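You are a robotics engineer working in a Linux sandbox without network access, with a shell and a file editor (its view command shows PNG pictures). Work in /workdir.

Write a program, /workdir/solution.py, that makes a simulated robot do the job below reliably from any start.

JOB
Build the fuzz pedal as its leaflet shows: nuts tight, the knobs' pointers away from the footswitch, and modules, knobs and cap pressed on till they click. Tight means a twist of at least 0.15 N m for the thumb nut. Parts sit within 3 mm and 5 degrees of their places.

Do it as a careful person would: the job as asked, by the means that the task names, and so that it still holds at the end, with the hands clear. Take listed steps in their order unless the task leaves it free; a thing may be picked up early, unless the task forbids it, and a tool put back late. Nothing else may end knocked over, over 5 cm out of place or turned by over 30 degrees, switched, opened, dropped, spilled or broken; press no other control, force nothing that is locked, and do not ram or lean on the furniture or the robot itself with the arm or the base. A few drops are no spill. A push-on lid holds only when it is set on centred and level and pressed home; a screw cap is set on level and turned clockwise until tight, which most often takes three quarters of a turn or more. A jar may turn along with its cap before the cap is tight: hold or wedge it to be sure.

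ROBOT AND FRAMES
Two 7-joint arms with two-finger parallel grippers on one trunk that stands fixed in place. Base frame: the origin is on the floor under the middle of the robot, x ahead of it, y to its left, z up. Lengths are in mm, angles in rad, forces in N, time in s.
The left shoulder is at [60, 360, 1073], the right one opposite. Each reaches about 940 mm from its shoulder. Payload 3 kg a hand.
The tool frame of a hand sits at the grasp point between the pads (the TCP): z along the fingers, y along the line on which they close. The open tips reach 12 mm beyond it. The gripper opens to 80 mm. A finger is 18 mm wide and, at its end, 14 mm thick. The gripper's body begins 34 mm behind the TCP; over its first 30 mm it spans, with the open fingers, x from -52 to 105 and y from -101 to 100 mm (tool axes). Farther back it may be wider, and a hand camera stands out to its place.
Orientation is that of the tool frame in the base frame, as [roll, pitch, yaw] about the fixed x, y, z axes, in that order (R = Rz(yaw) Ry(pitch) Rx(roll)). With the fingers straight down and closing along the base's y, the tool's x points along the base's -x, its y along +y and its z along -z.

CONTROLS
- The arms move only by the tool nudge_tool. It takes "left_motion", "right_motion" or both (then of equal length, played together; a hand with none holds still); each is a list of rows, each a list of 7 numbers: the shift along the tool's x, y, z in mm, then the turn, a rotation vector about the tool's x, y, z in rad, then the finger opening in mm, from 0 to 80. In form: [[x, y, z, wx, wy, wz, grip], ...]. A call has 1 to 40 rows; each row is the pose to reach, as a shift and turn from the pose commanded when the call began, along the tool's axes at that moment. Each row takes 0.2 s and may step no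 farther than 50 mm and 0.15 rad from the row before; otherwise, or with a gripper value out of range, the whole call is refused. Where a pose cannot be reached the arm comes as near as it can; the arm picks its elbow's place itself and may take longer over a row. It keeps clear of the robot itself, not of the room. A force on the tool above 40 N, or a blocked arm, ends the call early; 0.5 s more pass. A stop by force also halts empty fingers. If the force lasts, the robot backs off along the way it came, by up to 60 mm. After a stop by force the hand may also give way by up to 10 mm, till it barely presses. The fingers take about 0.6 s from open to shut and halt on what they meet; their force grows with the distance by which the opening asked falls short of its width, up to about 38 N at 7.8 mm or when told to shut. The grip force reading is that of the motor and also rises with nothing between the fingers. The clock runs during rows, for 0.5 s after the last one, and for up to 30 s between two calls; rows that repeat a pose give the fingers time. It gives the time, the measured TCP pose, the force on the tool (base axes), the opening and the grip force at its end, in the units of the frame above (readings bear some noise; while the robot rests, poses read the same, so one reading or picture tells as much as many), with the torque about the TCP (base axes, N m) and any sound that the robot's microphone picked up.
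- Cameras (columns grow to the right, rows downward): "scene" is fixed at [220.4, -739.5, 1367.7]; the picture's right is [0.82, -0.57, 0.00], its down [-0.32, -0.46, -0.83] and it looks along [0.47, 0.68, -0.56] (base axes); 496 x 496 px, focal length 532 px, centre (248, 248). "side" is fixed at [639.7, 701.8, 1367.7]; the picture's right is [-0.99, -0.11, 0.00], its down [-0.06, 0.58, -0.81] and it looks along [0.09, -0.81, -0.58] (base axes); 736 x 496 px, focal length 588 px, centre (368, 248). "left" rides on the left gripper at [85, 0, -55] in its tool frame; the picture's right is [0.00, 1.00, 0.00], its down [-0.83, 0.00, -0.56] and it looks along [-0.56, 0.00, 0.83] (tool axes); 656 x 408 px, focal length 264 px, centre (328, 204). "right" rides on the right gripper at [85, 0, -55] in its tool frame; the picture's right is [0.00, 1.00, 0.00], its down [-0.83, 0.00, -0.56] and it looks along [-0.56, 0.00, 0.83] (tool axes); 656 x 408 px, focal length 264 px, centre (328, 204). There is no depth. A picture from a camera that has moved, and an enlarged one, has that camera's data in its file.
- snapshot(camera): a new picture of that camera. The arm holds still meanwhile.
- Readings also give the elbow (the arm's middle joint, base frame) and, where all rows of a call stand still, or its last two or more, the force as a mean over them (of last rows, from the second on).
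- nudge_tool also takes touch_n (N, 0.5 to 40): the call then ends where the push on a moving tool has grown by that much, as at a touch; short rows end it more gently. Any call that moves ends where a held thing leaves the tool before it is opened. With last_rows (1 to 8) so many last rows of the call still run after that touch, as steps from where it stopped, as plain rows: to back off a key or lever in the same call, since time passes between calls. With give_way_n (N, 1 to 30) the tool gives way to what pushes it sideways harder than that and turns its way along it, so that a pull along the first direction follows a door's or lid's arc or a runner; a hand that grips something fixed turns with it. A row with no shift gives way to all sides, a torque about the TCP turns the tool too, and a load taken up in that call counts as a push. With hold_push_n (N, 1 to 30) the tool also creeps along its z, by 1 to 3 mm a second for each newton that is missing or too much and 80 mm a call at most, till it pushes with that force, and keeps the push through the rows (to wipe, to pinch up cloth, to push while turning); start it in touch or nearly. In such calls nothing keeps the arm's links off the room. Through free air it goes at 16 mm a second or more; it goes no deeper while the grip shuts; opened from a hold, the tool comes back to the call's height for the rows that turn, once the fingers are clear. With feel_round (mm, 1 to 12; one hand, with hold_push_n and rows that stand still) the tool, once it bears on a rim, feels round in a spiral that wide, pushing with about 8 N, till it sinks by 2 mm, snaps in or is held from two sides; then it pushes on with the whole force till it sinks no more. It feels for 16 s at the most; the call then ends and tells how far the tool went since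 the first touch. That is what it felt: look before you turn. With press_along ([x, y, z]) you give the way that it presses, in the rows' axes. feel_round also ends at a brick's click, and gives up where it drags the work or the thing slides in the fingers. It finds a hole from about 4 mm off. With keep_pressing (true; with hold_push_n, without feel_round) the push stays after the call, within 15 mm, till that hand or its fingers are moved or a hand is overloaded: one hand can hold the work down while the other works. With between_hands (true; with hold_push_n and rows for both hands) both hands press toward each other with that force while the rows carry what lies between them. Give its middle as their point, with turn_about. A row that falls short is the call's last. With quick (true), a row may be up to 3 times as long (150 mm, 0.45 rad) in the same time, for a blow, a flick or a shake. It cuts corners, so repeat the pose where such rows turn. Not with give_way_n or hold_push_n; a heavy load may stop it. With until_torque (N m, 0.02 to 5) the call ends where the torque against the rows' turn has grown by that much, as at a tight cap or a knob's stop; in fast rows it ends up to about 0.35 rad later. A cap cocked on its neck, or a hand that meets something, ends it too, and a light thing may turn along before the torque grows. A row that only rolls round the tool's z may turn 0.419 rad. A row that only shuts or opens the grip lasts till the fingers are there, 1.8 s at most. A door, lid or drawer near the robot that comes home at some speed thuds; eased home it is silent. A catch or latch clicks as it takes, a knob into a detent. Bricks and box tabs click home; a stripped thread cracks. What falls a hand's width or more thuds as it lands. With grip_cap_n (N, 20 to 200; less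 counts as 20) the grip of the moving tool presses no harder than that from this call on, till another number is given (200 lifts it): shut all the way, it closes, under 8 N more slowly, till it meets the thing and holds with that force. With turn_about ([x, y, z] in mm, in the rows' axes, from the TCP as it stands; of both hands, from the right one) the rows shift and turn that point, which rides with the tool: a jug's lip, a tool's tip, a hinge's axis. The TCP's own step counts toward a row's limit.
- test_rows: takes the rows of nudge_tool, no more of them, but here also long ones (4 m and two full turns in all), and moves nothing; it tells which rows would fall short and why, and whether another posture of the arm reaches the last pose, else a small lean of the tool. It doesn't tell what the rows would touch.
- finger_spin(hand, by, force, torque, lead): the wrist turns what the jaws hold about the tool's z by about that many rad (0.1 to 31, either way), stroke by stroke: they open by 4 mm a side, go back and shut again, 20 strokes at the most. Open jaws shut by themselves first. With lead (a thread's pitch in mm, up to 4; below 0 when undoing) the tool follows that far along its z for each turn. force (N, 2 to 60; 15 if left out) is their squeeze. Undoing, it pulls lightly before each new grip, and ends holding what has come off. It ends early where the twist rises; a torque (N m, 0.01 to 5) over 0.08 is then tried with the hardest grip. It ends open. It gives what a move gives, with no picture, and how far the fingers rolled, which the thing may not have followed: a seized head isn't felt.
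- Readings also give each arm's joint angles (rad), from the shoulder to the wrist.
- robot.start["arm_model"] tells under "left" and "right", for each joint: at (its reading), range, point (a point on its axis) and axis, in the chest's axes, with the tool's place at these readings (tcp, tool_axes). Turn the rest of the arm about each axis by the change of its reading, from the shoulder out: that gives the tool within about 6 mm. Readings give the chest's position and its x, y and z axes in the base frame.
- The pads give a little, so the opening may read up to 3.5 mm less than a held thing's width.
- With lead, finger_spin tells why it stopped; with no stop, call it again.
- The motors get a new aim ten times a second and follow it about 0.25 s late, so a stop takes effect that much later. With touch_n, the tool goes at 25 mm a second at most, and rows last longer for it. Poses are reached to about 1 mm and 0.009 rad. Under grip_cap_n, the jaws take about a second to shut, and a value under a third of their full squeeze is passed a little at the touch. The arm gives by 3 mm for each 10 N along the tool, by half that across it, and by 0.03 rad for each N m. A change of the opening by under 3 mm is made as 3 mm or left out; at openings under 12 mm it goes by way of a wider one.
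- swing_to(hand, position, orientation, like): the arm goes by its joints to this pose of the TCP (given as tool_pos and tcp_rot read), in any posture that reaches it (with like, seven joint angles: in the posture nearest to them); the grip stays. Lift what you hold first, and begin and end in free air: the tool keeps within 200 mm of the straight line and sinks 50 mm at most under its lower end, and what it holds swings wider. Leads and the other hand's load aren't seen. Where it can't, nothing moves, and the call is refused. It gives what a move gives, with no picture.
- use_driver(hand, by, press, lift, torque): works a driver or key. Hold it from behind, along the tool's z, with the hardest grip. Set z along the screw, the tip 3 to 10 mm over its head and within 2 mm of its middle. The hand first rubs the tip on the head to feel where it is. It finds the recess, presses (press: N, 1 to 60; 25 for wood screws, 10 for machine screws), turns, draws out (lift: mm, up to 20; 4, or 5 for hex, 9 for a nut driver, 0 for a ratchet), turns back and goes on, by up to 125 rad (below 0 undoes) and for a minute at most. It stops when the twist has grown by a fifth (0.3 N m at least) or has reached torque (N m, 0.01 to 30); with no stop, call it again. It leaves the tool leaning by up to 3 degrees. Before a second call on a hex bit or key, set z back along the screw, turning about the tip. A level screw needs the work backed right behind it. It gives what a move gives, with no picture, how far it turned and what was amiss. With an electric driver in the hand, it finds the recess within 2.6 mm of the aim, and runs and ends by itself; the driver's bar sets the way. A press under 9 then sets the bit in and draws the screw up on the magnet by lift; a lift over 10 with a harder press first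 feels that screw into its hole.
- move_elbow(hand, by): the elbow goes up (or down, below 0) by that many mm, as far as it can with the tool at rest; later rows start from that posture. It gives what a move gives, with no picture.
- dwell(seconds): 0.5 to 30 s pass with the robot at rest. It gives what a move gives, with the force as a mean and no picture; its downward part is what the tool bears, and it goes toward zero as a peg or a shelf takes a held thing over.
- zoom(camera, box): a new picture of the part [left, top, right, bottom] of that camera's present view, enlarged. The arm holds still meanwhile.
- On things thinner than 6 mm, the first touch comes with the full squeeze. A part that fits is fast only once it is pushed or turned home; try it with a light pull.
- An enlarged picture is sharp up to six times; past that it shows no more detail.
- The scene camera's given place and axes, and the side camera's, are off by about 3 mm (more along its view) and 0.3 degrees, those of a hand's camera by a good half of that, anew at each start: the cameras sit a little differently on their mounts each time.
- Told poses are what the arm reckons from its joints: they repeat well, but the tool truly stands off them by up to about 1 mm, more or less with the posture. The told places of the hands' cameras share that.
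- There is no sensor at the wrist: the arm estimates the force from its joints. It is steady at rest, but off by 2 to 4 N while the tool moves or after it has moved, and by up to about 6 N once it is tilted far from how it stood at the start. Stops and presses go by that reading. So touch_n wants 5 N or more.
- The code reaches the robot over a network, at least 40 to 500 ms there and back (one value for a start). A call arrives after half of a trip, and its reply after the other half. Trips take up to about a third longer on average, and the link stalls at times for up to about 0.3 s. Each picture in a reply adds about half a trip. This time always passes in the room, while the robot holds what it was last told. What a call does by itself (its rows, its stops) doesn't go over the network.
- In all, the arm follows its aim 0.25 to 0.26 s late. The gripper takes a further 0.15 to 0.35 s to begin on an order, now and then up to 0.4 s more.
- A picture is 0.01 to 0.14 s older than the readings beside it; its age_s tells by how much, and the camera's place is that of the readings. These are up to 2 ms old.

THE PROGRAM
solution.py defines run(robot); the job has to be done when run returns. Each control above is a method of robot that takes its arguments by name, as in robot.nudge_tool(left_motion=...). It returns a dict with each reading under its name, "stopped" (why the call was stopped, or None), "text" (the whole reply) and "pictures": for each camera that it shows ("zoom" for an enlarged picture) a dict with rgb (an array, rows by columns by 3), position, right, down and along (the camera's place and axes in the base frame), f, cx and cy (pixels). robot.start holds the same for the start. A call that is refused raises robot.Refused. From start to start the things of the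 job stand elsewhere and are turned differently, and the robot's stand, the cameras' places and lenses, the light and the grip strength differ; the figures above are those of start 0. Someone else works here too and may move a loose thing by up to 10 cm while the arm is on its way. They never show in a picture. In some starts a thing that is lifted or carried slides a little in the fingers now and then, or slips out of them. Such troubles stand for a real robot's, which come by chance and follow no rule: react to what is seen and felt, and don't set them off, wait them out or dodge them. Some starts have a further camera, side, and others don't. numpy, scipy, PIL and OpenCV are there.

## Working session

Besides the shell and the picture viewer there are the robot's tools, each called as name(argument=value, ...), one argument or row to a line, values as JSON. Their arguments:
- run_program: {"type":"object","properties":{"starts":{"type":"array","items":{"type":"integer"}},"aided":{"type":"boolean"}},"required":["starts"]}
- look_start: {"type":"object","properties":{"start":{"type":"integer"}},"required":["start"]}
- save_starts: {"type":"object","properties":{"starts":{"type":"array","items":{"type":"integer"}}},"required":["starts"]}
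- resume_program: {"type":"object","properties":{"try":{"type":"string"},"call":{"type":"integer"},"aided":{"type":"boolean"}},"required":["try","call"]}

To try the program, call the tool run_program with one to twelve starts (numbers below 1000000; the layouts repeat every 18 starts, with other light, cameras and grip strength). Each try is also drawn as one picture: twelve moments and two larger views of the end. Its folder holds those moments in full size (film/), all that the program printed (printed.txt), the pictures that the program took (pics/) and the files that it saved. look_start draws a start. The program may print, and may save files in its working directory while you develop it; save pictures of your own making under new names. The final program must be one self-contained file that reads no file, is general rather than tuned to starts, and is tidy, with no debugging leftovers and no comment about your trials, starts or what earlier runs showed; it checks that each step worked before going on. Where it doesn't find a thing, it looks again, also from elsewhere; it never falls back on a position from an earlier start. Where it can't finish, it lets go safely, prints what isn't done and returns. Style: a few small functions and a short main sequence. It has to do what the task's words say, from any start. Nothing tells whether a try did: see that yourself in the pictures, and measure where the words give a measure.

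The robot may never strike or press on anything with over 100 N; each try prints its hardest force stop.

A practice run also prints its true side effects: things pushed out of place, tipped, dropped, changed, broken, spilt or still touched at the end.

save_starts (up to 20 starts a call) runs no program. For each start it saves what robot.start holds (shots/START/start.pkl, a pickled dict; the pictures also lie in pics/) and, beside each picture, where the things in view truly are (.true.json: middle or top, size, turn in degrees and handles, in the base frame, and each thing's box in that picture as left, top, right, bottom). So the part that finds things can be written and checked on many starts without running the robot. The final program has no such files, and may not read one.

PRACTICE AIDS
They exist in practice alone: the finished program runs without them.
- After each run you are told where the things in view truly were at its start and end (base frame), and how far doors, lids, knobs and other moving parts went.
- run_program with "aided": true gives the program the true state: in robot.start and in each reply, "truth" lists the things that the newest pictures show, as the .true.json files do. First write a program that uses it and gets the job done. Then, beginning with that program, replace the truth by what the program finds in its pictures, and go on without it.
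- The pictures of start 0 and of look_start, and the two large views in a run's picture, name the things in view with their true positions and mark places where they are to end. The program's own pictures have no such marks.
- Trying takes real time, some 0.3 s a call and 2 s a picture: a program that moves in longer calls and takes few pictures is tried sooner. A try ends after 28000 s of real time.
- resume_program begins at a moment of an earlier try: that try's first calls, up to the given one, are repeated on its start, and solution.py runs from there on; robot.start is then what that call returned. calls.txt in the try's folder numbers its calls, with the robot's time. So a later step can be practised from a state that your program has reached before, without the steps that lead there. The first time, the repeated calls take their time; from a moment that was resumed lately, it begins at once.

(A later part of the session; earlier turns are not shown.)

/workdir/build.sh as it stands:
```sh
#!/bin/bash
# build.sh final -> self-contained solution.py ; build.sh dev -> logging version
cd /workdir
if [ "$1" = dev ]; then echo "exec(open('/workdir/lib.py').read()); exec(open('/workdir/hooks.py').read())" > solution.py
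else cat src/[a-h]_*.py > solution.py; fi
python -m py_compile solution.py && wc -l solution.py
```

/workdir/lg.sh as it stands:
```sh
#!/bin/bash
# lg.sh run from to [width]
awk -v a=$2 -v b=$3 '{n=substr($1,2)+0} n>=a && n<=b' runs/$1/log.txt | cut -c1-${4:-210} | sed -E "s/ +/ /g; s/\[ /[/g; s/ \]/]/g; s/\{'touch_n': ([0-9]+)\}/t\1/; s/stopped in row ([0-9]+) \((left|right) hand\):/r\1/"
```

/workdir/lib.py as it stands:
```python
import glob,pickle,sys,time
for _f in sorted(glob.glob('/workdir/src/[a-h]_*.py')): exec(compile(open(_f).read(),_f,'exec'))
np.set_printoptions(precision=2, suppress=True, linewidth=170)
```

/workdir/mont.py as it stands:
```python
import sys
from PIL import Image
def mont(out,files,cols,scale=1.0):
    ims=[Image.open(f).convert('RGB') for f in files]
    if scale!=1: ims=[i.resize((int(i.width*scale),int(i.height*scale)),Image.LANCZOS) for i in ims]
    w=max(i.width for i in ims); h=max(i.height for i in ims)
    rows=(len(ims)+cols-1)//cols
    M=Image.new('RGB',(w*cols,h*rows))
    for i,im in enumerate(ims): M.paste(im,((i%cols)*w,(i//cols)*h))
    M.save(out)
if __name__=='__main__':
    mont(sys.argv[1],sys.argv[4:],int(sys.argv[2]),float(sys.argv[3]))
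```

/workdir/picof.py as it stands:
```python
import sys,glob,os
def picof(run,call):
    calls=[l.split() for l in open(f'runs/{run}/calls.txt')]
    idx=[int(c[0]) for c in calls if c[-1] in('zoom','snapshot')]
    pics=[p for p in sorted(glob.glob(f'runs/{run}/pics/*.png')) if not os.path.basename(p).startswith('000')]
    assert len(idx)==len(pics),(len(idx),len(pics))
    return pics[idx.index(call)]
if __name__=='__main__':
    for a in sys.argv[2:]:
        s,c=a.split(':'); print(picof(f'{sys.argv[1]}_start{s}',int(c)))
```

run_program(
  starts=[90,91,92,93,94,95,1302,2411,3520,4629,5738,6847],
)

```text
start 90: the program ran to its end; ended at 976 s after 497 calls; force stops 0; side effects: none; picture: runs/062_start90/film.png
truly, at the start (base frame, mm): nine volt battery middle [709.0, 253.0, 757.0], turned 131.0 degrees; circuit board middle [882.0, 210.0, 774.0], turned 150.0 degrees; pedal lid middle [879.0, -303.0, 765.0], turned 85.0 degrees; red clipping module middle [639.0, 119.0, 754.0], turned -80.0 degrees; yellow clipping module middle [719.0, -164.0, 754.0], turned 115.0 degrees; thumb nut middle [609.0, -64.0, 754.0], turned -122.0 degrees; thumb nut middle [705.0, -345.0, 754.0], turned -27.0 degrees; pedal knob middle [633.0, -171.0, 756.0], turned -54.0 degrees; pedal knob middle [773.0, -227.0, 756.0], turned 81.0 degrees; pedal knob middle [737.0, -481.0, 756.0], turned -42.0 degrees; footswitch cap middle [621.0, -1.0, 754.0], turned 114.0 degrees; pedal board middle [753.0, -114.0, 748.0], turned -90.0 degrees
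truly, at the end (base frame, mm): nine volt battery middle [777.0, -78.0, 763.0], turned -90.0 degrees; circuit board middle [808.0, -115.0, 782.0], turned -90.0 degrees; pedal lid middle [807.0, -114.0, 798.0], turned -90.0 degrees; red clipping module middle [823.0, -94.0, 771.0], turned 91.0 degrees; yellow clipping module middle [823.0, -136.0, 771.0], turned -90.0 degrees; thumb nut middle [809.0, -175.0, 797.0], turned -174.0 degrees; thumb nut middle [808.0, -54.0, 797.0], turned -39.0 degrees; pedal knob middle [847.0, -73.0, 801.0], turned -90.0 degrees; pedal knob middle [847.0, -115.0, 801.0], turned -90.0 degrees; pedal knob middle [847.0, -157.0, 801.0], turned -88.0 degrees; footswitch cap middle [770.0, -115.0, 801.0], turned 85.0 degrees

start 91: the program ran to its end; ended at 931 s after 418 calls; force stops 0; side effects: none; picture: runs/062_start91/film.png
truly, at the start (base frame, mm): nine volt battery middle [652.0, 292.0, 757.0], turned -128.0 degrees; circuit board middle [812.0, 211.0, 778.0], turned 107.0 degrees; pedal lid middle [854.0, -290.0, 767.0], turned -91.0 degrees; red clipping module middle [606.0, 246.0, 754.0], turned -172.0 degrees; yellow clipping module middle [699.0, -183.0, 754.0], turned -77.0 degrees; thumb nut middle [605.0, -15.0, 754.0], turned -54.0 degrees; thumb nut middle [619.0, -246.0, 754.0], turned -98.0 degrees; pedal knob middle [796.0, -165.0, 756.0], turned 73.0 degrees; pedal knob middle [618.0, -207.0, 756.0], turned -15.0 degrees; pedal knob middle [777.0, -423.0, 756.0], turned 122.0 degrees; footswitch cap middle [723.0, -317.0, 754.0], turned -147.0 degrees; pedal board middle [753.0, -64.0, 748.0], turned -90.0 degrees; pedal case middle [808.0, -64.0, 776.0], turned -90.0 degrees
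truly, at the end (base frame, mm): nine volt battery middle [778.0, -27.0, 763.0], turned -90.0 degrees; circuit board middle [810.0, -64.0, 782.0], turned -90.0 degrees; pedal lid middle [809.0, -65.0, 798.0], turned -90.0 degrees; red clipping module middle [824.0, -43.0, 771.0], turned -90.0 degrees; yellow clipping module middle [824.0, -85.0, 771.0], turned -90.0 degrees; thumb nut middle [810.0, -4.0, 797.0], turned -71.0 degrees; thumb nut middle [810.0, -125.0, 797.0], turned -106.0 degrees; pedal knob middle [848.0, -106.0, 801.0], turned -90.0 degrees; pedal knob middle [848.0, -22.0, 801.0], turned -90.0 degrees; pedal knob middle [848.0, -64.0, 801.0], turned -88.0 degrees; footswitch cap middle [771.0, -64.0, 801.0], turned -105.0 degrees

start 92: the program ran to its end; ended at 971 s after 498 calls; force stops 0; side effects: none; picture: runs/062_start92/film.png
truly, at the start (base frame, mm): nine volt battery middle [641.0, 305.0, 757.0], turned 154.0 degrees; circuit board middle [788.0, 346.0, 770.0], turned 110.0 degrees; pedal lid middle [823.0, -259.0, 767.0], turned -90.0 degrees; red clipping module middle [635.0, 156.0, 754.0], turned -32.0 degrees; yellow clipping module middle [751.0, 203.0, 754.0], turned 68.0 degrees; thumb nut middle [684.0, -250.0, 754.0], turned 94.0 degrees; thumb nut middle [620.0, -59.0, 754.0], turned 123.0 degrees; pedal knob middle [610.0, -124.0, 756.0], turned -173.0 degrees; pedal knob middle [719.0, -140.0, 756.0], turned 162.0 degrees; pedal knob middle [734.0, -379.0, 756.0], turned -146.0 degrees; footswitch cap middle [612.0, -351.0, 754.0], turned -56.0 degrees; pedal board middle [753.0, -14.0, 748.0], turned -90.0 degrees; pedal case middle [808.0, -14.0, 776.0], turned -90.0 degrees
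truly, at the end (base frame, mm): nine volt battery middle [776.0, 24.0, 763.0], turned -90.0 degrees; circuit board middle [807.0, -14.0, 782.0], turned -90.0 degrees; pedal lid middle [807.0, -14.0, 798.0], turned -90.0 degrees; red clipping module middle [822.0, 7.0, 771.0], turned 90.0 degrees; yellow clipping module middle [822.0, -35.0, 771.0], turned 90.0 degrees; thumb nut middle [808.0, 47.0, 797.0], turned 85.0 degrees; thumb nut middle [808.0, -74.0, 797.0], turned 87.0 degrees; pedal knob middle [846.0, -14.0, 801.0], turned -88.0 degrees; pedal knob middle [846.0, -56.0, 801.0], turned -88.0 degrees; pedal knob middle [846.0, 28.0, 801.0], turned -89.0 degrees; footswitch cap middle [769.0, -15.0, 801.0], turned -35.0 degrees

start 93: the program ran to its end; ended at 1066 s after 549 calls; force stops 0; side effects: none; picture: runs/062_start93/film.png
truly, at the start (base frame, mm): nine volt battery middle [698.0, 376.0, 757.0], turned -147.0 degrees; circuit board middle [854.0, 343.0, 775.0], turned -135.0 degrees; pedal lid middle [817.0, -184.0, 767.0], turned 37.0 degrees; red clipping module middle [630.0, 139.0, 754.0], turned 81.0 degrees; yellow clipping module middle [727.0, 262.0, 754.0], turned 64.0 degrees; thumb nut middle [711.0, -30.0, 754.0], turned 177.0 degrees; thumb nut middle [612.0, -92.0, 754.0], turned 177.0 degrees; pedal knob middle [619.0, -160.0, 756.0], turned 164.0 degrees; pedal knob middle [643.0, -196.0, 756.0], turned 103.0 degrees; pedal knob middle [642.0, -288.0, 756.0], turned 94.0 degrees; footswitch cap middle [611.0, -7.0, 754.0], turned -132.0 degrees; pedal board middle [753.0, 36.0, 748.0], turned -90.0 degrees; pedal case middle [808.0, 36.0, 776.0], turned -90.0 degrees
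truly, at the end (base frame, mm): nine volt battery middle [777.0, 75.0, 763.0], turned -90.0 degrees; circuit board middle [807.0, 37.0, 782.0], turned -90.0 degrees; pedal lid middle [807.0, 37.0, 798.0], turned -90.0 degrees; red clipping module middle [822.0, 58.0, 771.0], turned 90.0 degrees; yellow clipping module middle [822.0, 16.0, 771.0], turned 90.0 degrees; thumb nut middle [808.0, -23.0, 797.0], turned -169.0 degrees; thumb nut middle [808.0, 98.0, 797.0], turned 167.0 degrees; pedal knob middle [846.0, 79.0, 801.0], turned -90.0 degrees; pedal knob middle [846.0, 37.0, 801.0], turned -89.0 degrees; pedal knob middle [846.0, -5.0, 801.0], turned -89.0 degrees; footswitch cap middle [769.0, 37.0, 801.0], turned 170.0 degrees

start 94: the program ran to its end; ended at 1150 s after 568 calls; force stops 2, the hardest at 44 N; side effects: none; picture: runs/062_start94/film.png
truly, at the start (base frame, mm): nine volt battery middle [663.0, 370.0, 757.0], turned -69.0 degrees; circuit board middle [889.0, 325.0, 777.0], turned 168.0 degrees; pedal lid middle [820.0, -181.0, 767.0], turned -176.0 degrees; red clipping module middle [643.0, -52.0, 754.0], turned 169.0 degrees; yellow clipping module middle [658.0, -134.0, 754.0], turned -37.0 degrees; thumb nut middle [735.0, 270.0, 754.0], turned 115.0 degrees; thumb nut middle [816.0, 180.0, 754.0], turned -120.0 degrees; pedal knob middle [782.0, -69.0, 756.0], turned 160.0 degrees; pedal knob middle [724.0, -74.0, 756.0], turned 162.0 degrees; pedal knob middle [739.0, -283.0, 756.0], turned 15.0 degrees; footswitch cap middle [615.0, 62.0, 754.0], turned 93.0 degrees; pedal board middle [753.0, 36.0, 748.0], turned -90.0 degrees; pedal case middle [808.0, 36.0, 776.0], turned -90.0 degrees
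truly, at the end (base frame, mm): nine volt battery middle [777.0, 74.0, 763.0], turned -90.0 degrees; circuit board middle [810.0, 36.0, 782.0], turned -90.0 degrees; pedal lid middle [808.0, 36.0, 798.0], turned -90.0 degrees; red clipping module middle [824.0, 57.0, 771.0], turned 90.0 degrees; yellow clipping module middle [824.0, 15.0, 771.0], turned -90.0 degrees; thumb nut middle [810.0, 96.0, 797.0], turned 77.0 degrees; thumb nut middle [810.0, -25.0, 797.0], turned -167.0 degrees; pedal knob middle [848.0, -6.0, 801.0], turned -89.0 degrees; pedal knob middle [848.0, 36.0, 801.0], turned -92.0 degrees; pedal knob middle [848.0, 78.0, 801.0], turned -91.0 degrees; footswitch cap middle [771.0, 36.0, 801.0], turned 6.0 degrees

start 95: the program ran to its end; ended at 924 s after 502 calls; force stops 1, the hardest at 40 N; side effects: none; picture: runs/062_start95/film.png
truly, at the start (base frame, mm): nine volt battery middle [707.0, 377.0, 753.0], turned -5.0 degrees; circuit board middle [785.0, 242.0, 778.0], turned -134.0 degrees; pedal lid middle [823.0, -259.0, 767.0], turned -90.0 degrees; red clipping module middle [603.0, 215.0, 754.0], turned 91.0 degrees; yellow clipping module middle [664.0, -39.0, 754.0], turned -38.0 degrees; thumb nut middle [619.0, -76.0, 754.0], turned -50.0 degrees; thumb nut middle [634.0, 5.0, 754.0], turned -178.0 degrees; pedal knob middle [734.0, -249.0, 756.0], turned 3.0 degrees; pedal knob middle [740.0, -189.0, 756.0], turned 7.0 degrees; pedal knob middle [663.0, -382.0, 756.0], turned 83.0 degrees; footswitch cap middle [765.0, -123.0, 754.0], turned -44.0 degrees; pedal board middle [753.0, -14.0, 748.0], turned -90.0 degrees; pedal case middle [808.0, -14.0, 776.0], turned -90.0 degrees
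truly, at the end (base frame, mm): nine volt battery middle [779.0, 23.0, 763.0], turned -90.0 degrees; circuit board middle [810.0, -15.0, 782.0], turned -90.0 degrees; pedal lid middle [808.0, -15.0, 798.0], turned -90.0 degrees; red clipping module middle [825.0, 6.0, 771.0], turned 89.0 degrees; yellow clipping module middle [825.0, -36.0, 771.0], turned -90.0 degrees; thumb nut middle [810.0, -75.0, 797.0], turned -73.0 degrees; thumb nut middle [810.0, 46.0, 797.0], turned 155.0 degrees; pedal knob middle [849.0, 27.0, 801.0], turned -91.0 degrees; pedal knob middle [849.0, -15.0, 801.0], turned -90.0 degrees; pedal knob middle [848.0, -57.0, 801.0], turned -89.0 degrees; footswitch cap middle [772.0, -15.0, 801.0], turned -38.0 degrees

start 1302: the program ran to its end; ended at 918 s after 461 calls; force stops 0; side effects: none; picture: runs/062_start1302/film.png
truly, at the start (base frame, mm): nine volt battery middle [759.0, 325.0, 757.0], turned 164.0 degrees; circuit board middle [628.0, 312.0, 770.0], turned 165.0 degrees; pedal lid middle [823.0, -259.0, 767.0], turned -90.0 degrees; red clipping module middle [665.0, -45.0, 754.0], turned -180.0 degrees; yellow clipping module middle [606.0, 158.0, 754.0], turned -155.0 degrees; thumb nut middle [834.0, 137.0, 754.0], turned -150.0 degrees; thumb nut middle [644.0, -197.0, 754.0], turned 175.0 degrees; pedal knob middle [625.0, -263.0, 756.0], turned -113.0 degrees; pedal knob middle [616.0, -47.0, 756.0], turned -179.0 degrees; pedal knob middle [732.0, -277.0, 756.0], turned -64.0 degrees; footswitch cap middle [784.0, -153.0, 754.0], turned -23.0 degrees; pedal board middle [753.0, -14.0, 748.0], turned -90.0 degrees; pedal case middle [808.0, -14.0, 776.0], turned -90.0 degrees
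truly, at the end (base frame, mm): nine volt battery middle [777.0, 22.0, 763.0], turned -90.0 degrees; circuit board middle [807.0, -17.0, 782.0], turned -90.0 degrees; pedal lid middle [807.0, -15.0, 798.0], turned -90.0 degrees; red clipping module middle [822.0, 4.0, 771.0], turned 90.0 degrees; yellow clipping module middle [822.0, -38.0, 771.0], turned -90.0 degrees; thumb nut middle [808.0, -76.0, 797.0], turned 134.0 degrees; thumb nut middle [809.0, 45.0, 797.0], turned 165.0 degrees; pedal knob middle [846.0, -17.0, 801.0], turned -89.0 degrees; pedal knob middle [846.0, 25.0, 801.0], turned -90.0 degrees; pedal knob middle [846.0, -59.0, 801.0], turned -90.0 degrees; footswitch cap middle [769.0, -16.0, 801.0], turned 8.0 degrees

start 2411: the program ran to its end; ended at 1007 s after 531 calls; force stops 0; side effects: none; picture: runs/062_start2411/film.png
truly, at the start (base frame, mm): nine volt battery middle [720.0, 295.0, 757.0], turned -89.0 degrees; circuit board middle [864.0, 326.0, 777.0], turned 104.0 degrees; pedal lid middle [837.0, -147.0, 765.0], turned 2.0 degrees; red clipping module middle [613.0, 263.0, 754.0], turned 47.0 degrees; yellow clipping module middle [607.0, -93.0, 754.0], turned -15.0 degrees; thumb nut middle [621.0, 338.0, 754.0], turned 79.0 degrees; thumb nut middle [660.0, -195.0, 754.0], turned 76.0 degrees; pedal knob middle [618.0, -307.0, 756.0], turned 143.0 degrees; pedal knob middle [608.0, -135.0, 756.0], turned 44.0 degrees; pedal knob middle [739.0, -324.0, 756.0], turned 135.0 degrees; footswitch cap middle [617.0, 15.0, 754.0], turned 98.0 degrees; pedal board middle [753.0, 36.0, 748.0], turned -90.0 degrees; pedal case middle [808.0, 36.0, 776.0], turned -90.0 degrees
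truly, at the end (base frame, mm): nine volt battery middle [778.0, 74.0, 763.0], turned -90.0 degrees; circuit board middle [809.0, 36.0, 782.0], turned -91.0 degrees; pedal lid middle [807.0, 36.0, 798.0], turned -90.0 degrees; red clipping module middle [824.0, 57.0, 771.0], turned 89.0 degrees; yellow clipping module middle [823.0, 15.0, 771.0], turned -91.0 degrees; thumb nut middle [809.0, -25.0, 797.0], turned 9.0 degrees; thumb nut middle [810.0, 96.0, 797.0], turned 32.0 degrees; pedal knob middle [848.0, 36.0, 801.0], turned -92.0 degrees; pedal knob middle [848.0, 78.0, 801.0], turned -90.0 degrees; pedal knob middle [847.0, -6.0, 801.0], turned -89.0 degrees; footswitch cap middle [771.0, 37.0, 801.0], turned 105.0 degrees

start 3520: the program ran to its end; ended at 990 s after 499 calls; force stops 2, the hardest at 40 N; side effects: none; picture: runs/062_start3520/film.png
truly, at the start (base frame, mm): nine volt battery middle [644.0, 217.0, 757.0], turned -70.0 degrees; circuit board middle [774.0, 241.0, 770.0], turned 22.0 degrees; pedal lid middle [823.0, -359.0, 767.0], turned -90.0 degrees; red clipping module middle [646.0, -99.0, 754.0], turned 158.0 degrees; yellow clipping module middle [649.0, -154.0, 754.0], turned 2.0 degrees; thumb nut middle [671.0, -358.0, 754.0], turned 38.0 degrees; thumb nut middle [606.0, -4.0, 754.0], turned 3.0 degrees; pedal knob middle [852.0, -8.0, 756.0], turned 155.0 degrees; pedal knob middle [691.0, -193.0, 756.0], turned -22.0 degrees; pedal knob middle [717.0, -394.0, 756.0], turned 19.0 degrees; footswitch cap middle [606.0, 65.0, 754.0], turned -95.0 degrees; pedal board middle [753.0, -114.0, 748.0], turned -90.0 degrees; pedal case middle [808.0, -114.0, 776.0], turned -90.0 degrees
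truly, at the end (base frame, mm): nine volt battery middle [778.0, -77.0, 763.0], turned -90.0 degrees; circuit board middle [809.0, -114.0, 782.0], turned -90.0 degrees; pedal lid middle [808.0, -114.0, 798.0], turned -90.0 degrees; red clipping module middle [823.0, -93.0, 771.0], turned 90.0 degrees; yellow clipping module middle [823.0, -135.0, 771.0], turned -90.0 degrees; thumb nut middle [810.0, -53.0, 797.0], turned 47.0 degrees; thumb nut middle [810.0, -174.0, 797.0], turned -19.0 degrees; pedal knob middle [847.0, -157.0, 801.0], turned -89.0 degrees; pedal knob middle [847.0, -73.0, 801.0], turned -89.0 degrees; pedal knob middle [847.0, -115.0, 801.0], turned -91.0 degrees; footswitch cap middle [770.0, -114.0, 801.0], turned -96.0 degrees

start 4629: the program ran to its end; ended at 1007 s after 563 calls; force stops 1, the hardest at 40 N; side effects: none; picture: runs/062_start4629/film.png
truly, at the start (base frame, mm): nine volt battery middle [698.0, 376.0, 757.0], turned -147.0 degrees; circuit board middle [854.0, 343.0, 775.0], turned -135.0 degrees; pedal lid middle [817.0, -184.0, 767.0], turned 37.0 degrees; red clipping module middle [630.0, 139.0, 754.0], turned 81.0 degrees; yellow clipping module middle [727.0, 262.0, 754.0], turned 64.0 degrees; thumb nut middle [711.0, -30.0, 754.0], turned 177.0 degrees; thumb nut middle [612.0, -92.0, 754.0], turned 177.0 degrees; pedal knob middle [619.0, -160.0, 756.0], turned 164.0 degrees; pedal knob middle [643.0, -196.0, 756.0], turned 103.0 degrees; pedal knob middle [642.0, -288.0, 756.0], turned 94.0 degrees; footswitch cap middle [611.0, -7.0, 754.0], turned -132.0 degrees; pedal board middle [753.0, 36.0, 748.0], turned -90.0 degrees
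truly, at the end (base frame, mm): nine volt battery middle [776.0, 74.0, 763.0], turned -90.0 degrees; circuit board middle [808.0, 37.0, 782.0], turned -90.0 degrees; pedal lid middle [807.0, 37.0, 798.0], turned -90.0 degrees; red clipping module middle [823.0, 58.0, 771.0], turned -90.0 degrees; yellow clipping module middle [823.0, 16.0, 771.0], turned 90.0 degrees; thumb nut middle [808.0, -24.0, 797.0], turned -167.0 degrees; thumb nut middle [808.0, 97.0, 797.0], turned 157.0 degrees; pedal knob middle [847.0, 79.0, 801.0], turned -90.0 degrees; pedal knob middle [847.0, -5.0, 801.0], turned -91.0 degrees; pedal knob middle [847.0, 37.0, 801.0], turned -89.0 degrees; footswitch cap middle [770.0, 37.0, 801.0], turned 133.0 degrees

start 5738: the program ran to its end; ended at 1095 s after 492 calls; force stops 0; side effects: none; picture: runs/062_start5738/film.png
truly, at the start (base frame, mm): nine volt battery middle [677.0, 290.0, 757.0], turned -16.0 degrees; circuit board middle [765.0, 392.0, 770.0], turned -93.0 degrees; pedal lid middle [823.0, -209.0, 767.0], turned -90.0 degrees; red clipping module middle [604.0, 61.0, 754.0], turned 155.0 degrees; yellow clipping module middle [632.0, 177.0, 754.0], turned -30.0 degrees; thumb nut middle [636.0, -100.0, 754.0], turned 163.0 degrees; thumb nut middle [608.0, -37.0, 754.0], turned -105.0 degrees; pedal knob middle [681.0, -82.0, 756.0], turned 73.0 degrees; pedal knob middle [799.0, -87.0, 756.0], turned 151.0 degrees; pedal knob middle [647.0, -287.0, 756.0], turned 143.0 degrees; footswitch cap middle [677.0, -167.0, 754.0], turned 39.0 degrees; pedal board middle [753.0, 36.0, 748.0], turned -90.0 degrees; pedal case middle [808.0, 36.0, 776.0], turned -90.0 degrees
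truly, at the end (base frame, mm): nine volt battery middle [776.0, 73.0, 763.0], turned -90.0 degrees; circuit board middle [808.0, 34.0, 782.0], turned -90.0 degrees; pedal lid middle [806.0, 35.0, 798.0], turned -90.0 degrees; red clipping module middle [822.0, 55.0, 771.0], turned -90.0 degrees; yellow clipping module middle [822.0, 13.0, 771.0], turned 90.0 degrees; thumb nut middle [808.0, 95.0, 797.0], turned 131.0 degrees; thumb nut middle [807.0, -26.0, 797.0], turned -127.0 degrees; pedal knob middle [846.0, -8.0, 801.0], turned -91.0 degrees; pedal knob middle [846.0, 34.0, 801.0], turned -89.0 degrees; pedal knob middle [846.0, 76.0, 801.0], turned -88.0 degrees; footswitch cap middle [769.0, 34.0, 801.0], turned 41.0 degrees

start 6847: the program ran to its end; ended at 1275 s after 607 calls; force stops 2, the hardest at 40 N; side effects: none; picture: runs/062_start6847/film.png
truly, at the start (base frame, mm): nine volt battery middle [749.0, 367.0, 757.0], turned -31.0 degrees; circuit board middle [898.0, 339.0, 776.0], turned 3.0 degrees; pedal lid middle [640.0, 94.0, 759.0], turned -173.0 degrees; red clipping module middle [873.0, 230.0, 754.0], turned 71.0 degrees; yellow clipping module middle [678.0, -2.0, 754.0], turned 53.0 degrees; thumb nut middle [617.0, -111.0, 754.0], turned 166.0 degrees; thumb nut middle [600.0, 380.0, 754.0], turned -8.0 degrees; pedal knob middle [869.0, -29.0, 756.0], turned 91.0 degrees; pedal knob middle [718.0, -3.0, 756.0], turned 127.0 degrees; pedal knob middle [752.0, -245.0, 756.0], turned 179.0 degrees; footswitch cap middle [632.0, -34.0, 754.0], turned -31.0 degrees; pedal board middle [753.0, 86.0, 748.0], turned -90.0 degrees; pedal case middle [808.0, 86.0, 776.0], turned -90.0 degrees
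truly, at the end (base frame, mm): nine volt battery middle [777.0, 123.0, 763.0], turned -90.0 degrees; circuit board middle [809.0, 86.0, 782.0], turned -90.0 degrees; pedal lid middle [807.0, 85.0, 798.0], turned -90.0 degrees; red clipping module middle [823.0, 107.0, 771.0], turned 90.0 degrees; yellow clipping module middle [824.0, 65.0, 771.0], turned 91.0 degrees; thumb nut middle [809.0, 146.0, 797.0], turned 154.0 degrees; thumb nut middle [809.0, 25.0, 797.0], turned -78.0 degrees; pedal knob middle [848.0, 44.0, 801.0], turned -91.0 degrees; pedal knob middle [847.0, 128.0, 801.0], turned -89.0 degrees; pedal knob middle [848.0, 86.0, 801.0], turned -87.0 degrees; footswitch cap middle [771.0, 86.0, 801.0], turned -7.0 degrees
```

```bash
cd /workdir; S="90 91 92 93 94 95 1302 2411 3520 4629 5738 6847"; python mont.py v/a.jpg 4 0.5 $(for i in $S; do ls runs/062_start$i/pics/*zoom.png | tail -1; done); for i in $S; do echo "$i printed: $(cat runs/062_start$i/printed.txt | wc -c) : $(grep snapshot runs/062_start$i/calls.txt | awk '{print $1}' | tr '\n' ' ')"; for c in $(grep snapshot runs/062_start$i/calls.txt | awk 'NR>2 && NR%2==1 {print $1}'); do echo "    $(sed -n "$(($c-12)),${c}p" runs/062_start$i/calls.txt | awk '{printf "%s:%s ",$1,substr($4,1,4)}')"; done; done; cmp solution.py runs/062_start90/solution.py && echo same
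```

```text
90 printed: 0 : 4 12 
91 printed: 0 : 4 12 
92 printed: 0 : 4 12 145 151 
    133:nudg 134:nudg 135:nudg 136:nudg 137:nudg 138:zoom 139:nudg 140:nudg 141:zoom 142:nudg 143:nudg 144:nudg 145:snap 
93 printed: 0 : 4 12 
94 printed: 0 : 4 12 519 525 
    507:nudg 508:nudg 509:nudg 510:nudg 511:nudg 512:nudg 513:nudg 514:nudg 515:nudg 516:nudg 517:nudg 518:nudg 519:snap 
95 printed: 0 : 4 12 376 382 
    364:nudg 365:nudg 366:nudg 367:zoom 368:nudg 369:zoom 370:nudg 371:nudg 372:zoom 373:nudg 374:nudg 375:nudg 376:snap 
1302 printed: 0 : 4 12 
2411 printed: 0 : 4 12 28 34 
    16:zoom 17:nudg 18:nudg 19:nudg 20:zoom 21:nudg 22:nudg 23:zoom 24:nudg 25:nudg 26:nudg 27:nudg 28:snap 
3520 printed: 0 : 4 12 
4629 printed: 0 : 4 12 
5738 printed: 0 : 4 12 
6847 printed: 0 : 4 12 
same
```

View /workdir/v/a.jpg

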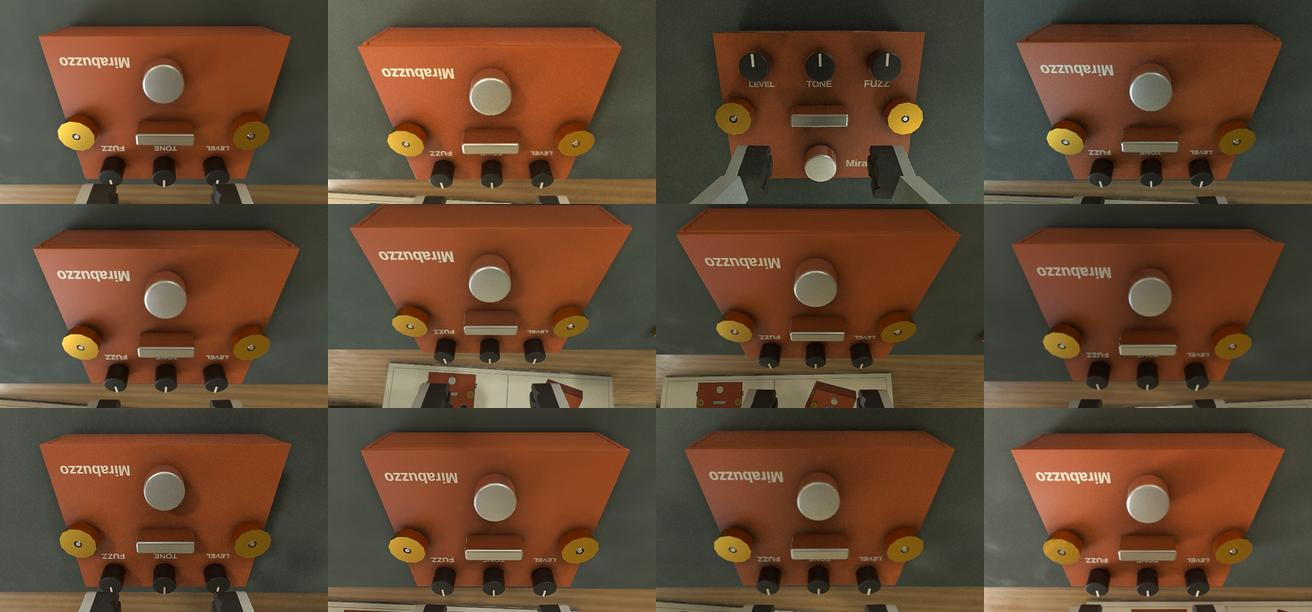

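```bash
cd /workdir; sed -n 492,519p runs/062_start94/calls.txt | awk '{printf "%s:%s:%s ",$1,$2,substr($4,1,4)}'; echo; Z=$(grep zoom runs/062_start94/calls.txt | awk '$1<519{print $1}' | tail -2 | tr '\n' ' '); set -- $Z; python mont.py v/a.jpg 4 0.5 $(python picof.py 062 92:138 92:141 92:145 92:151 94:$1 94:$2 94:519 94:525 95:369 95:372 95:376 95:382 2411:20 2411:23 2411:28 2411:34)
```

```text
492:993.0:nudg 493:994.3:nudg 494:995.6:nudg 495:995.8:zoom 496:996.5:zoom 497:998.3:nudg 498:999.8:nudg 499:1000.0:zoom 500:1000.8:zoom 501:1003.2:nudg 502:1008.7:nudg 503:1013.4:nudg 504:1019.1:nudg 505:1025.7:nudg 506:1032.9:nudg 507:1033.9:nudg 508:1035.4:nudg 509:1037.1:nudg 510:1038.7:nudg 511:1040.1:nudg 512:1042.2:nudg 513:1043.8:nudg 514:1045.7:nudg 515:1047.5:nudg 516:1049.2:nudg 517:1054.1:nudg 518:1056.8:nudg 519:1057.0:snap 
```

View /workdir/v/a.jpg

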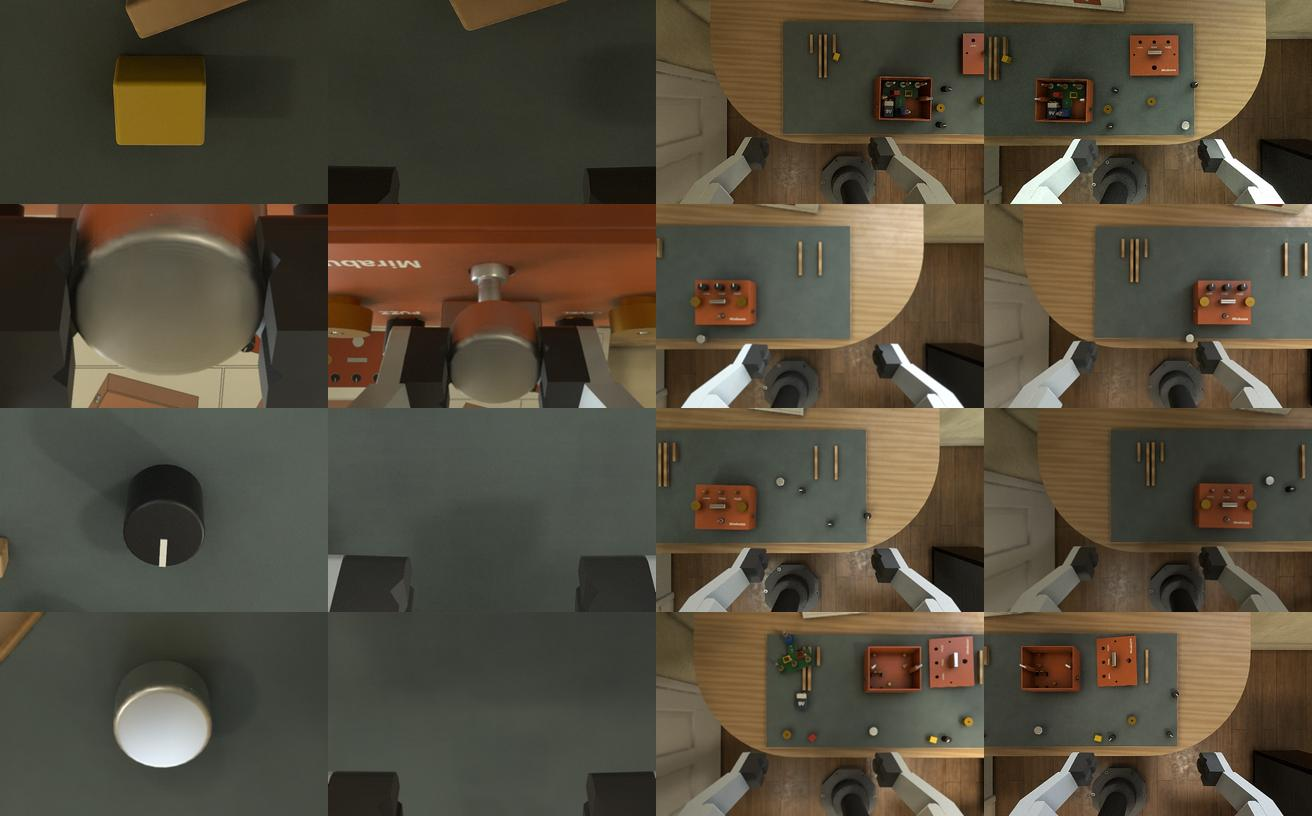

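```bash
cd /workdir; cat > t_press.py <<'EOF'
import re,glob,collections
res=collections.defaultdict(list)
for f in sorted(glob.glob('runs/0[3-6]*_start*/log.txt')):
    kind=None; cur=[]
    for l in open(f):
        m=re.search(r'TAKE (\w+)',l)
        if m:
            if cur: res[kind].append((f.split('/')[1],cur)); cur=[]
            kind=m[1]
        m=re.search(r"F \[(.*?)\].*'touch_n': (24|30|36|40)\}",l)
        if m: cur.append((int(m[2]),round(float(m[1].split()[2])),bool(re.search('snap|click',l))))
for k in ('knob','cap'):
    print(k,collections.Counter((c[-1][0],c[-1][2]) for _,c in res[k]))
    for n,c in res[k]:
        if len(c)>2: print('  ',n,c)
EOF
python t_press.py; ./build.sh dev
```

```text
knob Counter({(24, True): 60, (30, True): 39, (36, True): 4})
   038_start50 [(24, 3, False), (30, 3, False), (36, 4, True)]
   044_start20 [(24, 3, False), (30, 4, False), (36, 5, True)]
   048_start20 [(24, 2, False), (30, 4, False), (36, 5, True)]
   048_start26 [(24, 5, False), (30, 8, False), (36, 9, True)]
cap Counter({(24, True): 22, (30, True): 10})
1 solution.py
```

run_program(
  starts=[94],
  aided=true,
)

```text
start 94: the program ran to its end; ended at 1171 s after 582 calls; force stops 1, the hardest at 40 N; side effects: none; picture: runs/063_start94/film.png
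truly, at the start (base frame, mm): nine volt battery middle [663.0, 370.0, 757.0], turned -69.0 degrees; circuit board middle [889.0, 325.0, 777.0], turned 168.0 degrees; pedal lid middle [820.0, -181.0, 767.0], turned -176.0 degrees; red clipping module middle [643.0, -52.0, 754.0], turned 169.0 degrees; yellow clipping module middle [658.0, -134.0, 754.0], turned -37.0 degrees; thumb nut middle [735.0, 270.0, 754.0], turned 115.0 degrees; thumb nut middle [816.0, 180.0, 754.0], turned -120.0 degrees; pedal knob middle [782.0, -69.0, 756.0], turned 160.0 degrees; pedal knob middle [724.0, -74.0, 756.0], turned 162.0 degrees; pedal knob middle [739.0, -283.0, 756.0], turned 15.0 degrees; footswitch cap middle [615.0, 62.0, 754.0], turned 93.0 degrees; pedal board middle [753.0, 36.0, 748.0], turned -90.0 degrees; pedal case middle [808.0, 36.0, 776.0], turned -90.0 degrees
truly, at the end (base frame, mm): nine volt battery middle [777.0, 73.0, 763.0], turned -90.0 degrees; circuit board middle [809.0, 36.0, 782.0], turned -90.0 degrees; pedal lid middle [808.0, 35.0, 798.0], turned -90.0 degrees; red clipping module middle [823.0, 57.0, 771.0], turned 90.0 degrees; yellow clipping module middle [823.0, 15.0, 771.0], turned -90.0 degrees; thumb nut middle [809.0, 96.0, 797.0], turned 65.0 degrees; thumb nut middle [809.0, -25.0, 797.0], turned 158.0 degrees; pedal knob middle [847.0, 36.0, 801.0], turned -90.0 degrees; pedal knob middle [847.0, -6.0, 801.0], turned -89.0 degrees; pedal knob middle [847.0, 78.0, 801.0], turned -90.0 degrees; footswitch cap middle [770.0, 36.0, 801.0], turned 4.0 degrees
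341 TROUBLE the left hand did not get where it was to go attempt>mount>put_in>insert>travel>rise>go>required
real 1576s
```

```bash
cd /workdir; ./build.sh final; cmp solution.py solution_061.py && echo restored; grep -E "'touch_n': (24|30|36|40)\}" runs/063_start94/log.txt | sed -E "s/ +/ /g" | cut -c1-250; N=$(grep "TAKE cap" runs/063_start94/log.txt | tail -1 | sed -E 's/^\[([0-9]+) .*/\1/'); ./lg.sh 063_start94 $((N+8)) $((N+26)) 200
```

```text
1588 solution.py
restored
[165 325s] l 40 [705.72 46.55 779.79] e [ 0.8 -0.2 38.9] [0. 0. 0.] F [0. 0.8 3.7] g 0.0 14.8 {'touch_n': 24} stopped in row 16 (left hand): TOUCH q 
[166 327s] l 40 [704.02 46.75 779.49] e [-0.9 0. 38.6] [ 0. -2. -0.] F [-2. -0.5 3. ] g 0.0 15.0 {'touch_n': 30} stopped in row 9 (left hand): the force on the tool passed its limit at 40 N (the readings are from after the stop) q 
[210 405s] l 40 [704.4 46.76 781.22] e [ 0.2 -0.3 38.7] [0. 3. 0.] F [-2. -1.5 3.6] g 0.0 14.8 {'touch_n': 24} heard: snap | stopped in row 16 (left hand): TOUCH q 
[232 442s] l 40 [704.89 5.69 781.51] e [ 0.7 0.4 38.9] [-2. 3. 2.] F [ 0.7 -0.7 1.5] g 0.0 14.8 {'touch_n': 24} heard: snap | stopped in row 17 (left hand): TOUCH q 
[450 935s] r 40 [732.87 68.67 812.59] e [ 0.9 0.7 39. ] [ 4. -5. -0.] F [-0.2 -1.3 2.7] g 0.0 17.8 {'touch_n': 24} heard: snap | stopped in row 18 (right hand): TOUCH q 
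[491 1009s] r 40 [733.13 26.52 806.54] e [ 1.1 0.4 39.5] [ 2. -3. 1.] F [-0.2 -0.1 4.2] g 0.0 18.0 {'touch_n': 24} stopped in row 16 (right hand): TOUCH q 
[492 1014s] r 40 [733.93 27.02 803.84] e [ 1.9 0.9 36.8] [ 5. -8. -1.] F [-3.1 -1.4 5.1] g 0.0 18.0 {'touch_n': 30} heard: snap | stopped in row 23 (right hand): TOUCH q 
[533 1081s] r 40 [735.37 -14.91 810.71] e [ 1.3 0.6 39.7] [ 1. -2. -2.] F [-1.6 -1.3 3.9] g 0.0 17.6 {'touch_n': 24} stopped in row 17 (right hand): TOUCH q 
[534 1086s] r 40 [735.17 -14.91 809.71] e [ 1.1 0.6 38.7] [ 0. -4. -0.] F [-1.7 -0.7 3.2] g 0.0 17.6 {'touch_n': 30} heard: snap | stopped in row 21 (right hand): TOUCH q 
[563 1132s] r 40 [657.92 22.98 809.02] e [ 0.1 0.3 38.4] [-0. 0. 0.] F [-1.4 0.3 2.2] g 0.0 22.8 {'touch_n': 24} heard: snap | stopped in row 15 (right hand): TOUCH q 
[547 1108s] r 6 [603.19 110.45 782.63] e [-0.22 -0.57 0.03] [1. -1. 1.] F [0.3 -0.6 -0.7] g 30.1 30.4 t10 q 
[548 1108s] fit cap m 0.66 [603.15 110.94 747.41] yaw 1.0 lean 0.0 d [-0.25 -0.07 0.41] [-0. 0. 1.4] | T [0.2 -1.1 -0.] yaw 94 tilt 0
[549 1110s] r 5 [603.17 110.33 774.92] e [0.02 -0.62 -0.09] [2. -1. -2.] F [0.7 -0.2 -0.4] g 30.1 30.4 t8 q 
[550 1112s] r 6 [603.17 110.73 762.82] e [0.02 -0.22 -0.19] [2. -1. -2.] F [-0.3 -0.8 -0.7] g 30.1 30.4 t8 q 
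[551 1113s] r 2 [603.27 110.73 762.82] e [0.1 0. 0.] [0. 0. -0.] F [-0.5 -0.8 -0.7] g 0.0 22.8 q 
[551 1113s] TOOK right w 24.1 cost 0.02 tilt 0.00 final
[552 1113s] refind cap m 0.94/1 [603.25 110.86 747.35] yaw 1.1 lean 0.2 d [-0.14 -0.05 0.] [-0. 0. 0.1] | T [0.3 -1.1 -0.1] yaw 95 tilt 0
[553 1115s] r 7 [603.33 110.62 827.06] e [-0.2 -0.1 -0.18] [-0. 0. -0.] F [0.1 -1.3 -0.2] g 0.0 22.8 q 
[554 1117s] r 5 [657.03 23.12 833.96] e [0.6 0.67 0.54] [-2. 4. 3.] F [-0.8 -0.5 -0.2] g 0.0 22.8 q 
[555 1117s] refind cap m 0.80/2 [656.54 23.64 818.26] yaw 2.7 lean 0.2 d [0.01 0.02 0.] [-0. -0.3 0.] | T [0.5 -0.4 -0.2] yaw 96 tilt 0
[556 1117s] refind shut case m 0.73/2 [694.27 24.46 786.85] yaw 2.5 lean 0.1 d [1.13 0.17 0.03] [0. -0. -0.1] | T [0.3 -0.5 -19.9] yaw 3 tilt 0
[557 1119s] r 3 [657.98 22.73 833.45] e [0.39 0.09 0.02] [-2. -3. 5.] F [-1.3 -1.1 -0.9] g 0.0 22.8 q 
[558 1121s] r 4 [657.58 23.13 828.25] e [-0.01 0.49 -0.18] [-2. 2. -0.] F [0.1 -0.7 -0.9] g 0.0 22.8 t8 q 
[559 1121s] refind cap m 0.54/2 [657.44 22.97 813.11] yaw 2.4 lean 0.4 d [-0.02 0.01 -0.01] [-0. 0.3 0.] | T [0.5 -1. -0.3] yaw 96 tilt 0
[560 1121s] refind shut case m 0.85/2 [694.43 24.55 786.81] yaw 2.8 lean 0.1 d [0.16 0.09 -0.04] [0. 0. 0.3] | T [0.4 -0.4 -19.9] yaw 3 tilt 0
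[561 1124s] r 6 [657.92 22.68 822.12] e [0.18 0.2 0.71] [-3. -2. 2.] F [-0.2 -0.3 0.5] g 0.0 22.8 t8 q 
[562 1129s] r 25 [657.82 22.68 810.62] e [0.08 0.2 4.21] [-3. -2. 2.] F [-1.7 -1.1 2.1] g 0.0 22.8 t6 r22 TOUCH q 
[562 1129s] INSERTED cap [0.11 0.14 1.21] yaw 0.1 lean 0.2
[563 1132s] r 40 [657.92 22.98 809.02] e [0.1 0.3 38.4] [-0. 0. 0.] F [-1.4 0.3 2.2] g 0.0 22.8 t24 heard: snap | r15 TOUCH q 
[564 1134s] r 2 [657.72 22.68 808.32] e [-0.2 -0.3 -0.7] [9. 2. 0.] F [-0.7 0.5 0.6] g 26.8 26.8 q 
[565 1136s] r 8 [657.82 22.48 853.52] e [0.1 -0.2 0.2] [-0. -0. 0.] F [-0.1 -0.4 -0.9] g 26.8 26.8 q 
[565 1136s] CHECKPOINT slide_pedal real 1534s
[565 1136s] TAKE lid [694.43 24.57 778.06]
```

run_program(
  starts=[7001,8002],
)

```text
start 7001: the program ran to its end; ended at 1076 s after 473 calls; force stops 0; side effects: none; picture: runs/064_start7001/film.png
truly, at the start (base frame, mm): nine volt battery middle [720.0, 295.0, 757.0], turned -89.0 degrees; circuit board middle [864.0, 326.0, 777.0], turned 104.0 degrees; pedal lid middle [837.0, -147.0, 765.0], turned 2.0 degrees; red clipping module middle [613.0, 263.0, 754.0], turned 47.0 degrees; yellow clipping module middle [607.0, -93.0, 754.0], turned -15.0 degrees; thumb nut middle [621.0, 338.0, 754.0], turned 79.0 degrees; thumb nut middle [660.0, -195.0, 754.0], turned 76.0 degrees; pedal knob middle [618.0, -307.0, 756.0], turned 143.0 degrees; pedal knob middle [608.0, -135.0, 756.0], turned 44.0 degrees; pedal knob middle [739.0, -324.0, 756.0], turned 135.0 degrees; footswitch cap middle [617.0, 15.0, 754.0], turned 98.0 degrees; pedal board middle [753.0, 36.0, 748.0], turned -90.0 degrees
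truly, at the end (base frame, mm): nine volt battery middle [658.0, 40.0, 763.0], turned -91.0 degrees; circuit board middle [689.0, 3.0, 782.0], turned -91.0 degrees; pedal lid middle [764.0, -81.0, 790.0], turned -40.0 degrees; red clipping module middle [703.0, 24.0, 771.0], turned 89.0 degrees; yellow clipping module middle [703.0, -18.0, 771.0], turned 89.0 degrees; thumb nut middle [621.0, 338.0, 754.0], turned 79.0 degrees; thumb nut middle [660.0, -195.0, 754.0], turned 76.0 degrees; pedal knob middle [618.0, -307.0, 756.0], turned 143.0 degrees; pedal knob middle [608.0, -135.0, 756.0], turned 44.0 degrees; pedal knob middle [739.0, -324.0, 756.0], turned 135.0 degrees; footswitch cap middle [602.0, 81.0, 754.0], turned 68.0 degrees
Stopped: the right hand did not get where it was to go. Not done: lid, nut, nut, knob, knob, knob, cap

start 8002: the program ran to its end; ended at 1028 s after 536 calls; force stops 0; side effects: none; picture: runs/064_start8002/film.png
truly, at the start (base frame, mm): nine volt battery middle [644.0, 217.0, 757.0], turned -70.0 degrees; circuit board middle [774.0, 241.0, 770.0], turned 22.0 degrees; pedal lid middle [823.0, -359.0, 767.0], turned -90.0 degrees; red clipping module middle [646.0, -99.0, 754.0], turned 158.0 degrees; yellow clipping module middle [649.0, -154.0, 754.0], turned 2.0 degrees; thumb nut middle [671.0, -358.0, 754.0], turned 38.0 degrees; thumb nut middle [606.0, -4.0, 754.0], turned 3.0 degrees; pedal knob middle [852.0, -8.0, 756.0], turned 155.0 degrees; pedal knob middle [691.0, -193.0, 756.0], turned -22.0 degrees; pedal knob middle [717.0, -394.0, 756.0], turned 19.0 degrees; footswitch cap middle [606.0, 65.0, 754.0], turned -95.0 degrees; pedal board middle [753.0, -114.0, 748.0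], turned -90.0 degrees; pedal case middle [808.0, -114.0, 776.0], turned -90.0 degrees
truly, at the end (base frame, mm): nine volt battery middle [776.0, -77.0, 763.0], turned -90.0 degrees; circuit board middle [807.0, -115.0, 782.0], turned -90.0 degrees; pedal lid middle [806.0, -114.0, 798.0], turned -90.0 degrees; red clipping module middle [822.0, -94.0, 771.0], turned -90.0 degrees; yellow clipping module middle [822.0, -136.0, 771.0], turned -90.0 degrees; thumb nut middle [808.0, -54.0, 797.0], turned 60.0 degrees; thumb nut middle [807.0, -175.0, 797.0], turned -13.0 degrees; pedal knob middle [846.0, -157.0, 801.0], turned -89.0 degrees; pedal knob middle [846.0, -73.0, 801.0], turned -91.0 degrees; pedal knob middle [846.0, -115.0, 801.0], turned -91.0 degrees; footswitch cap middle [769.0, -115.0, 801.0], turned -69.0 degrees
```

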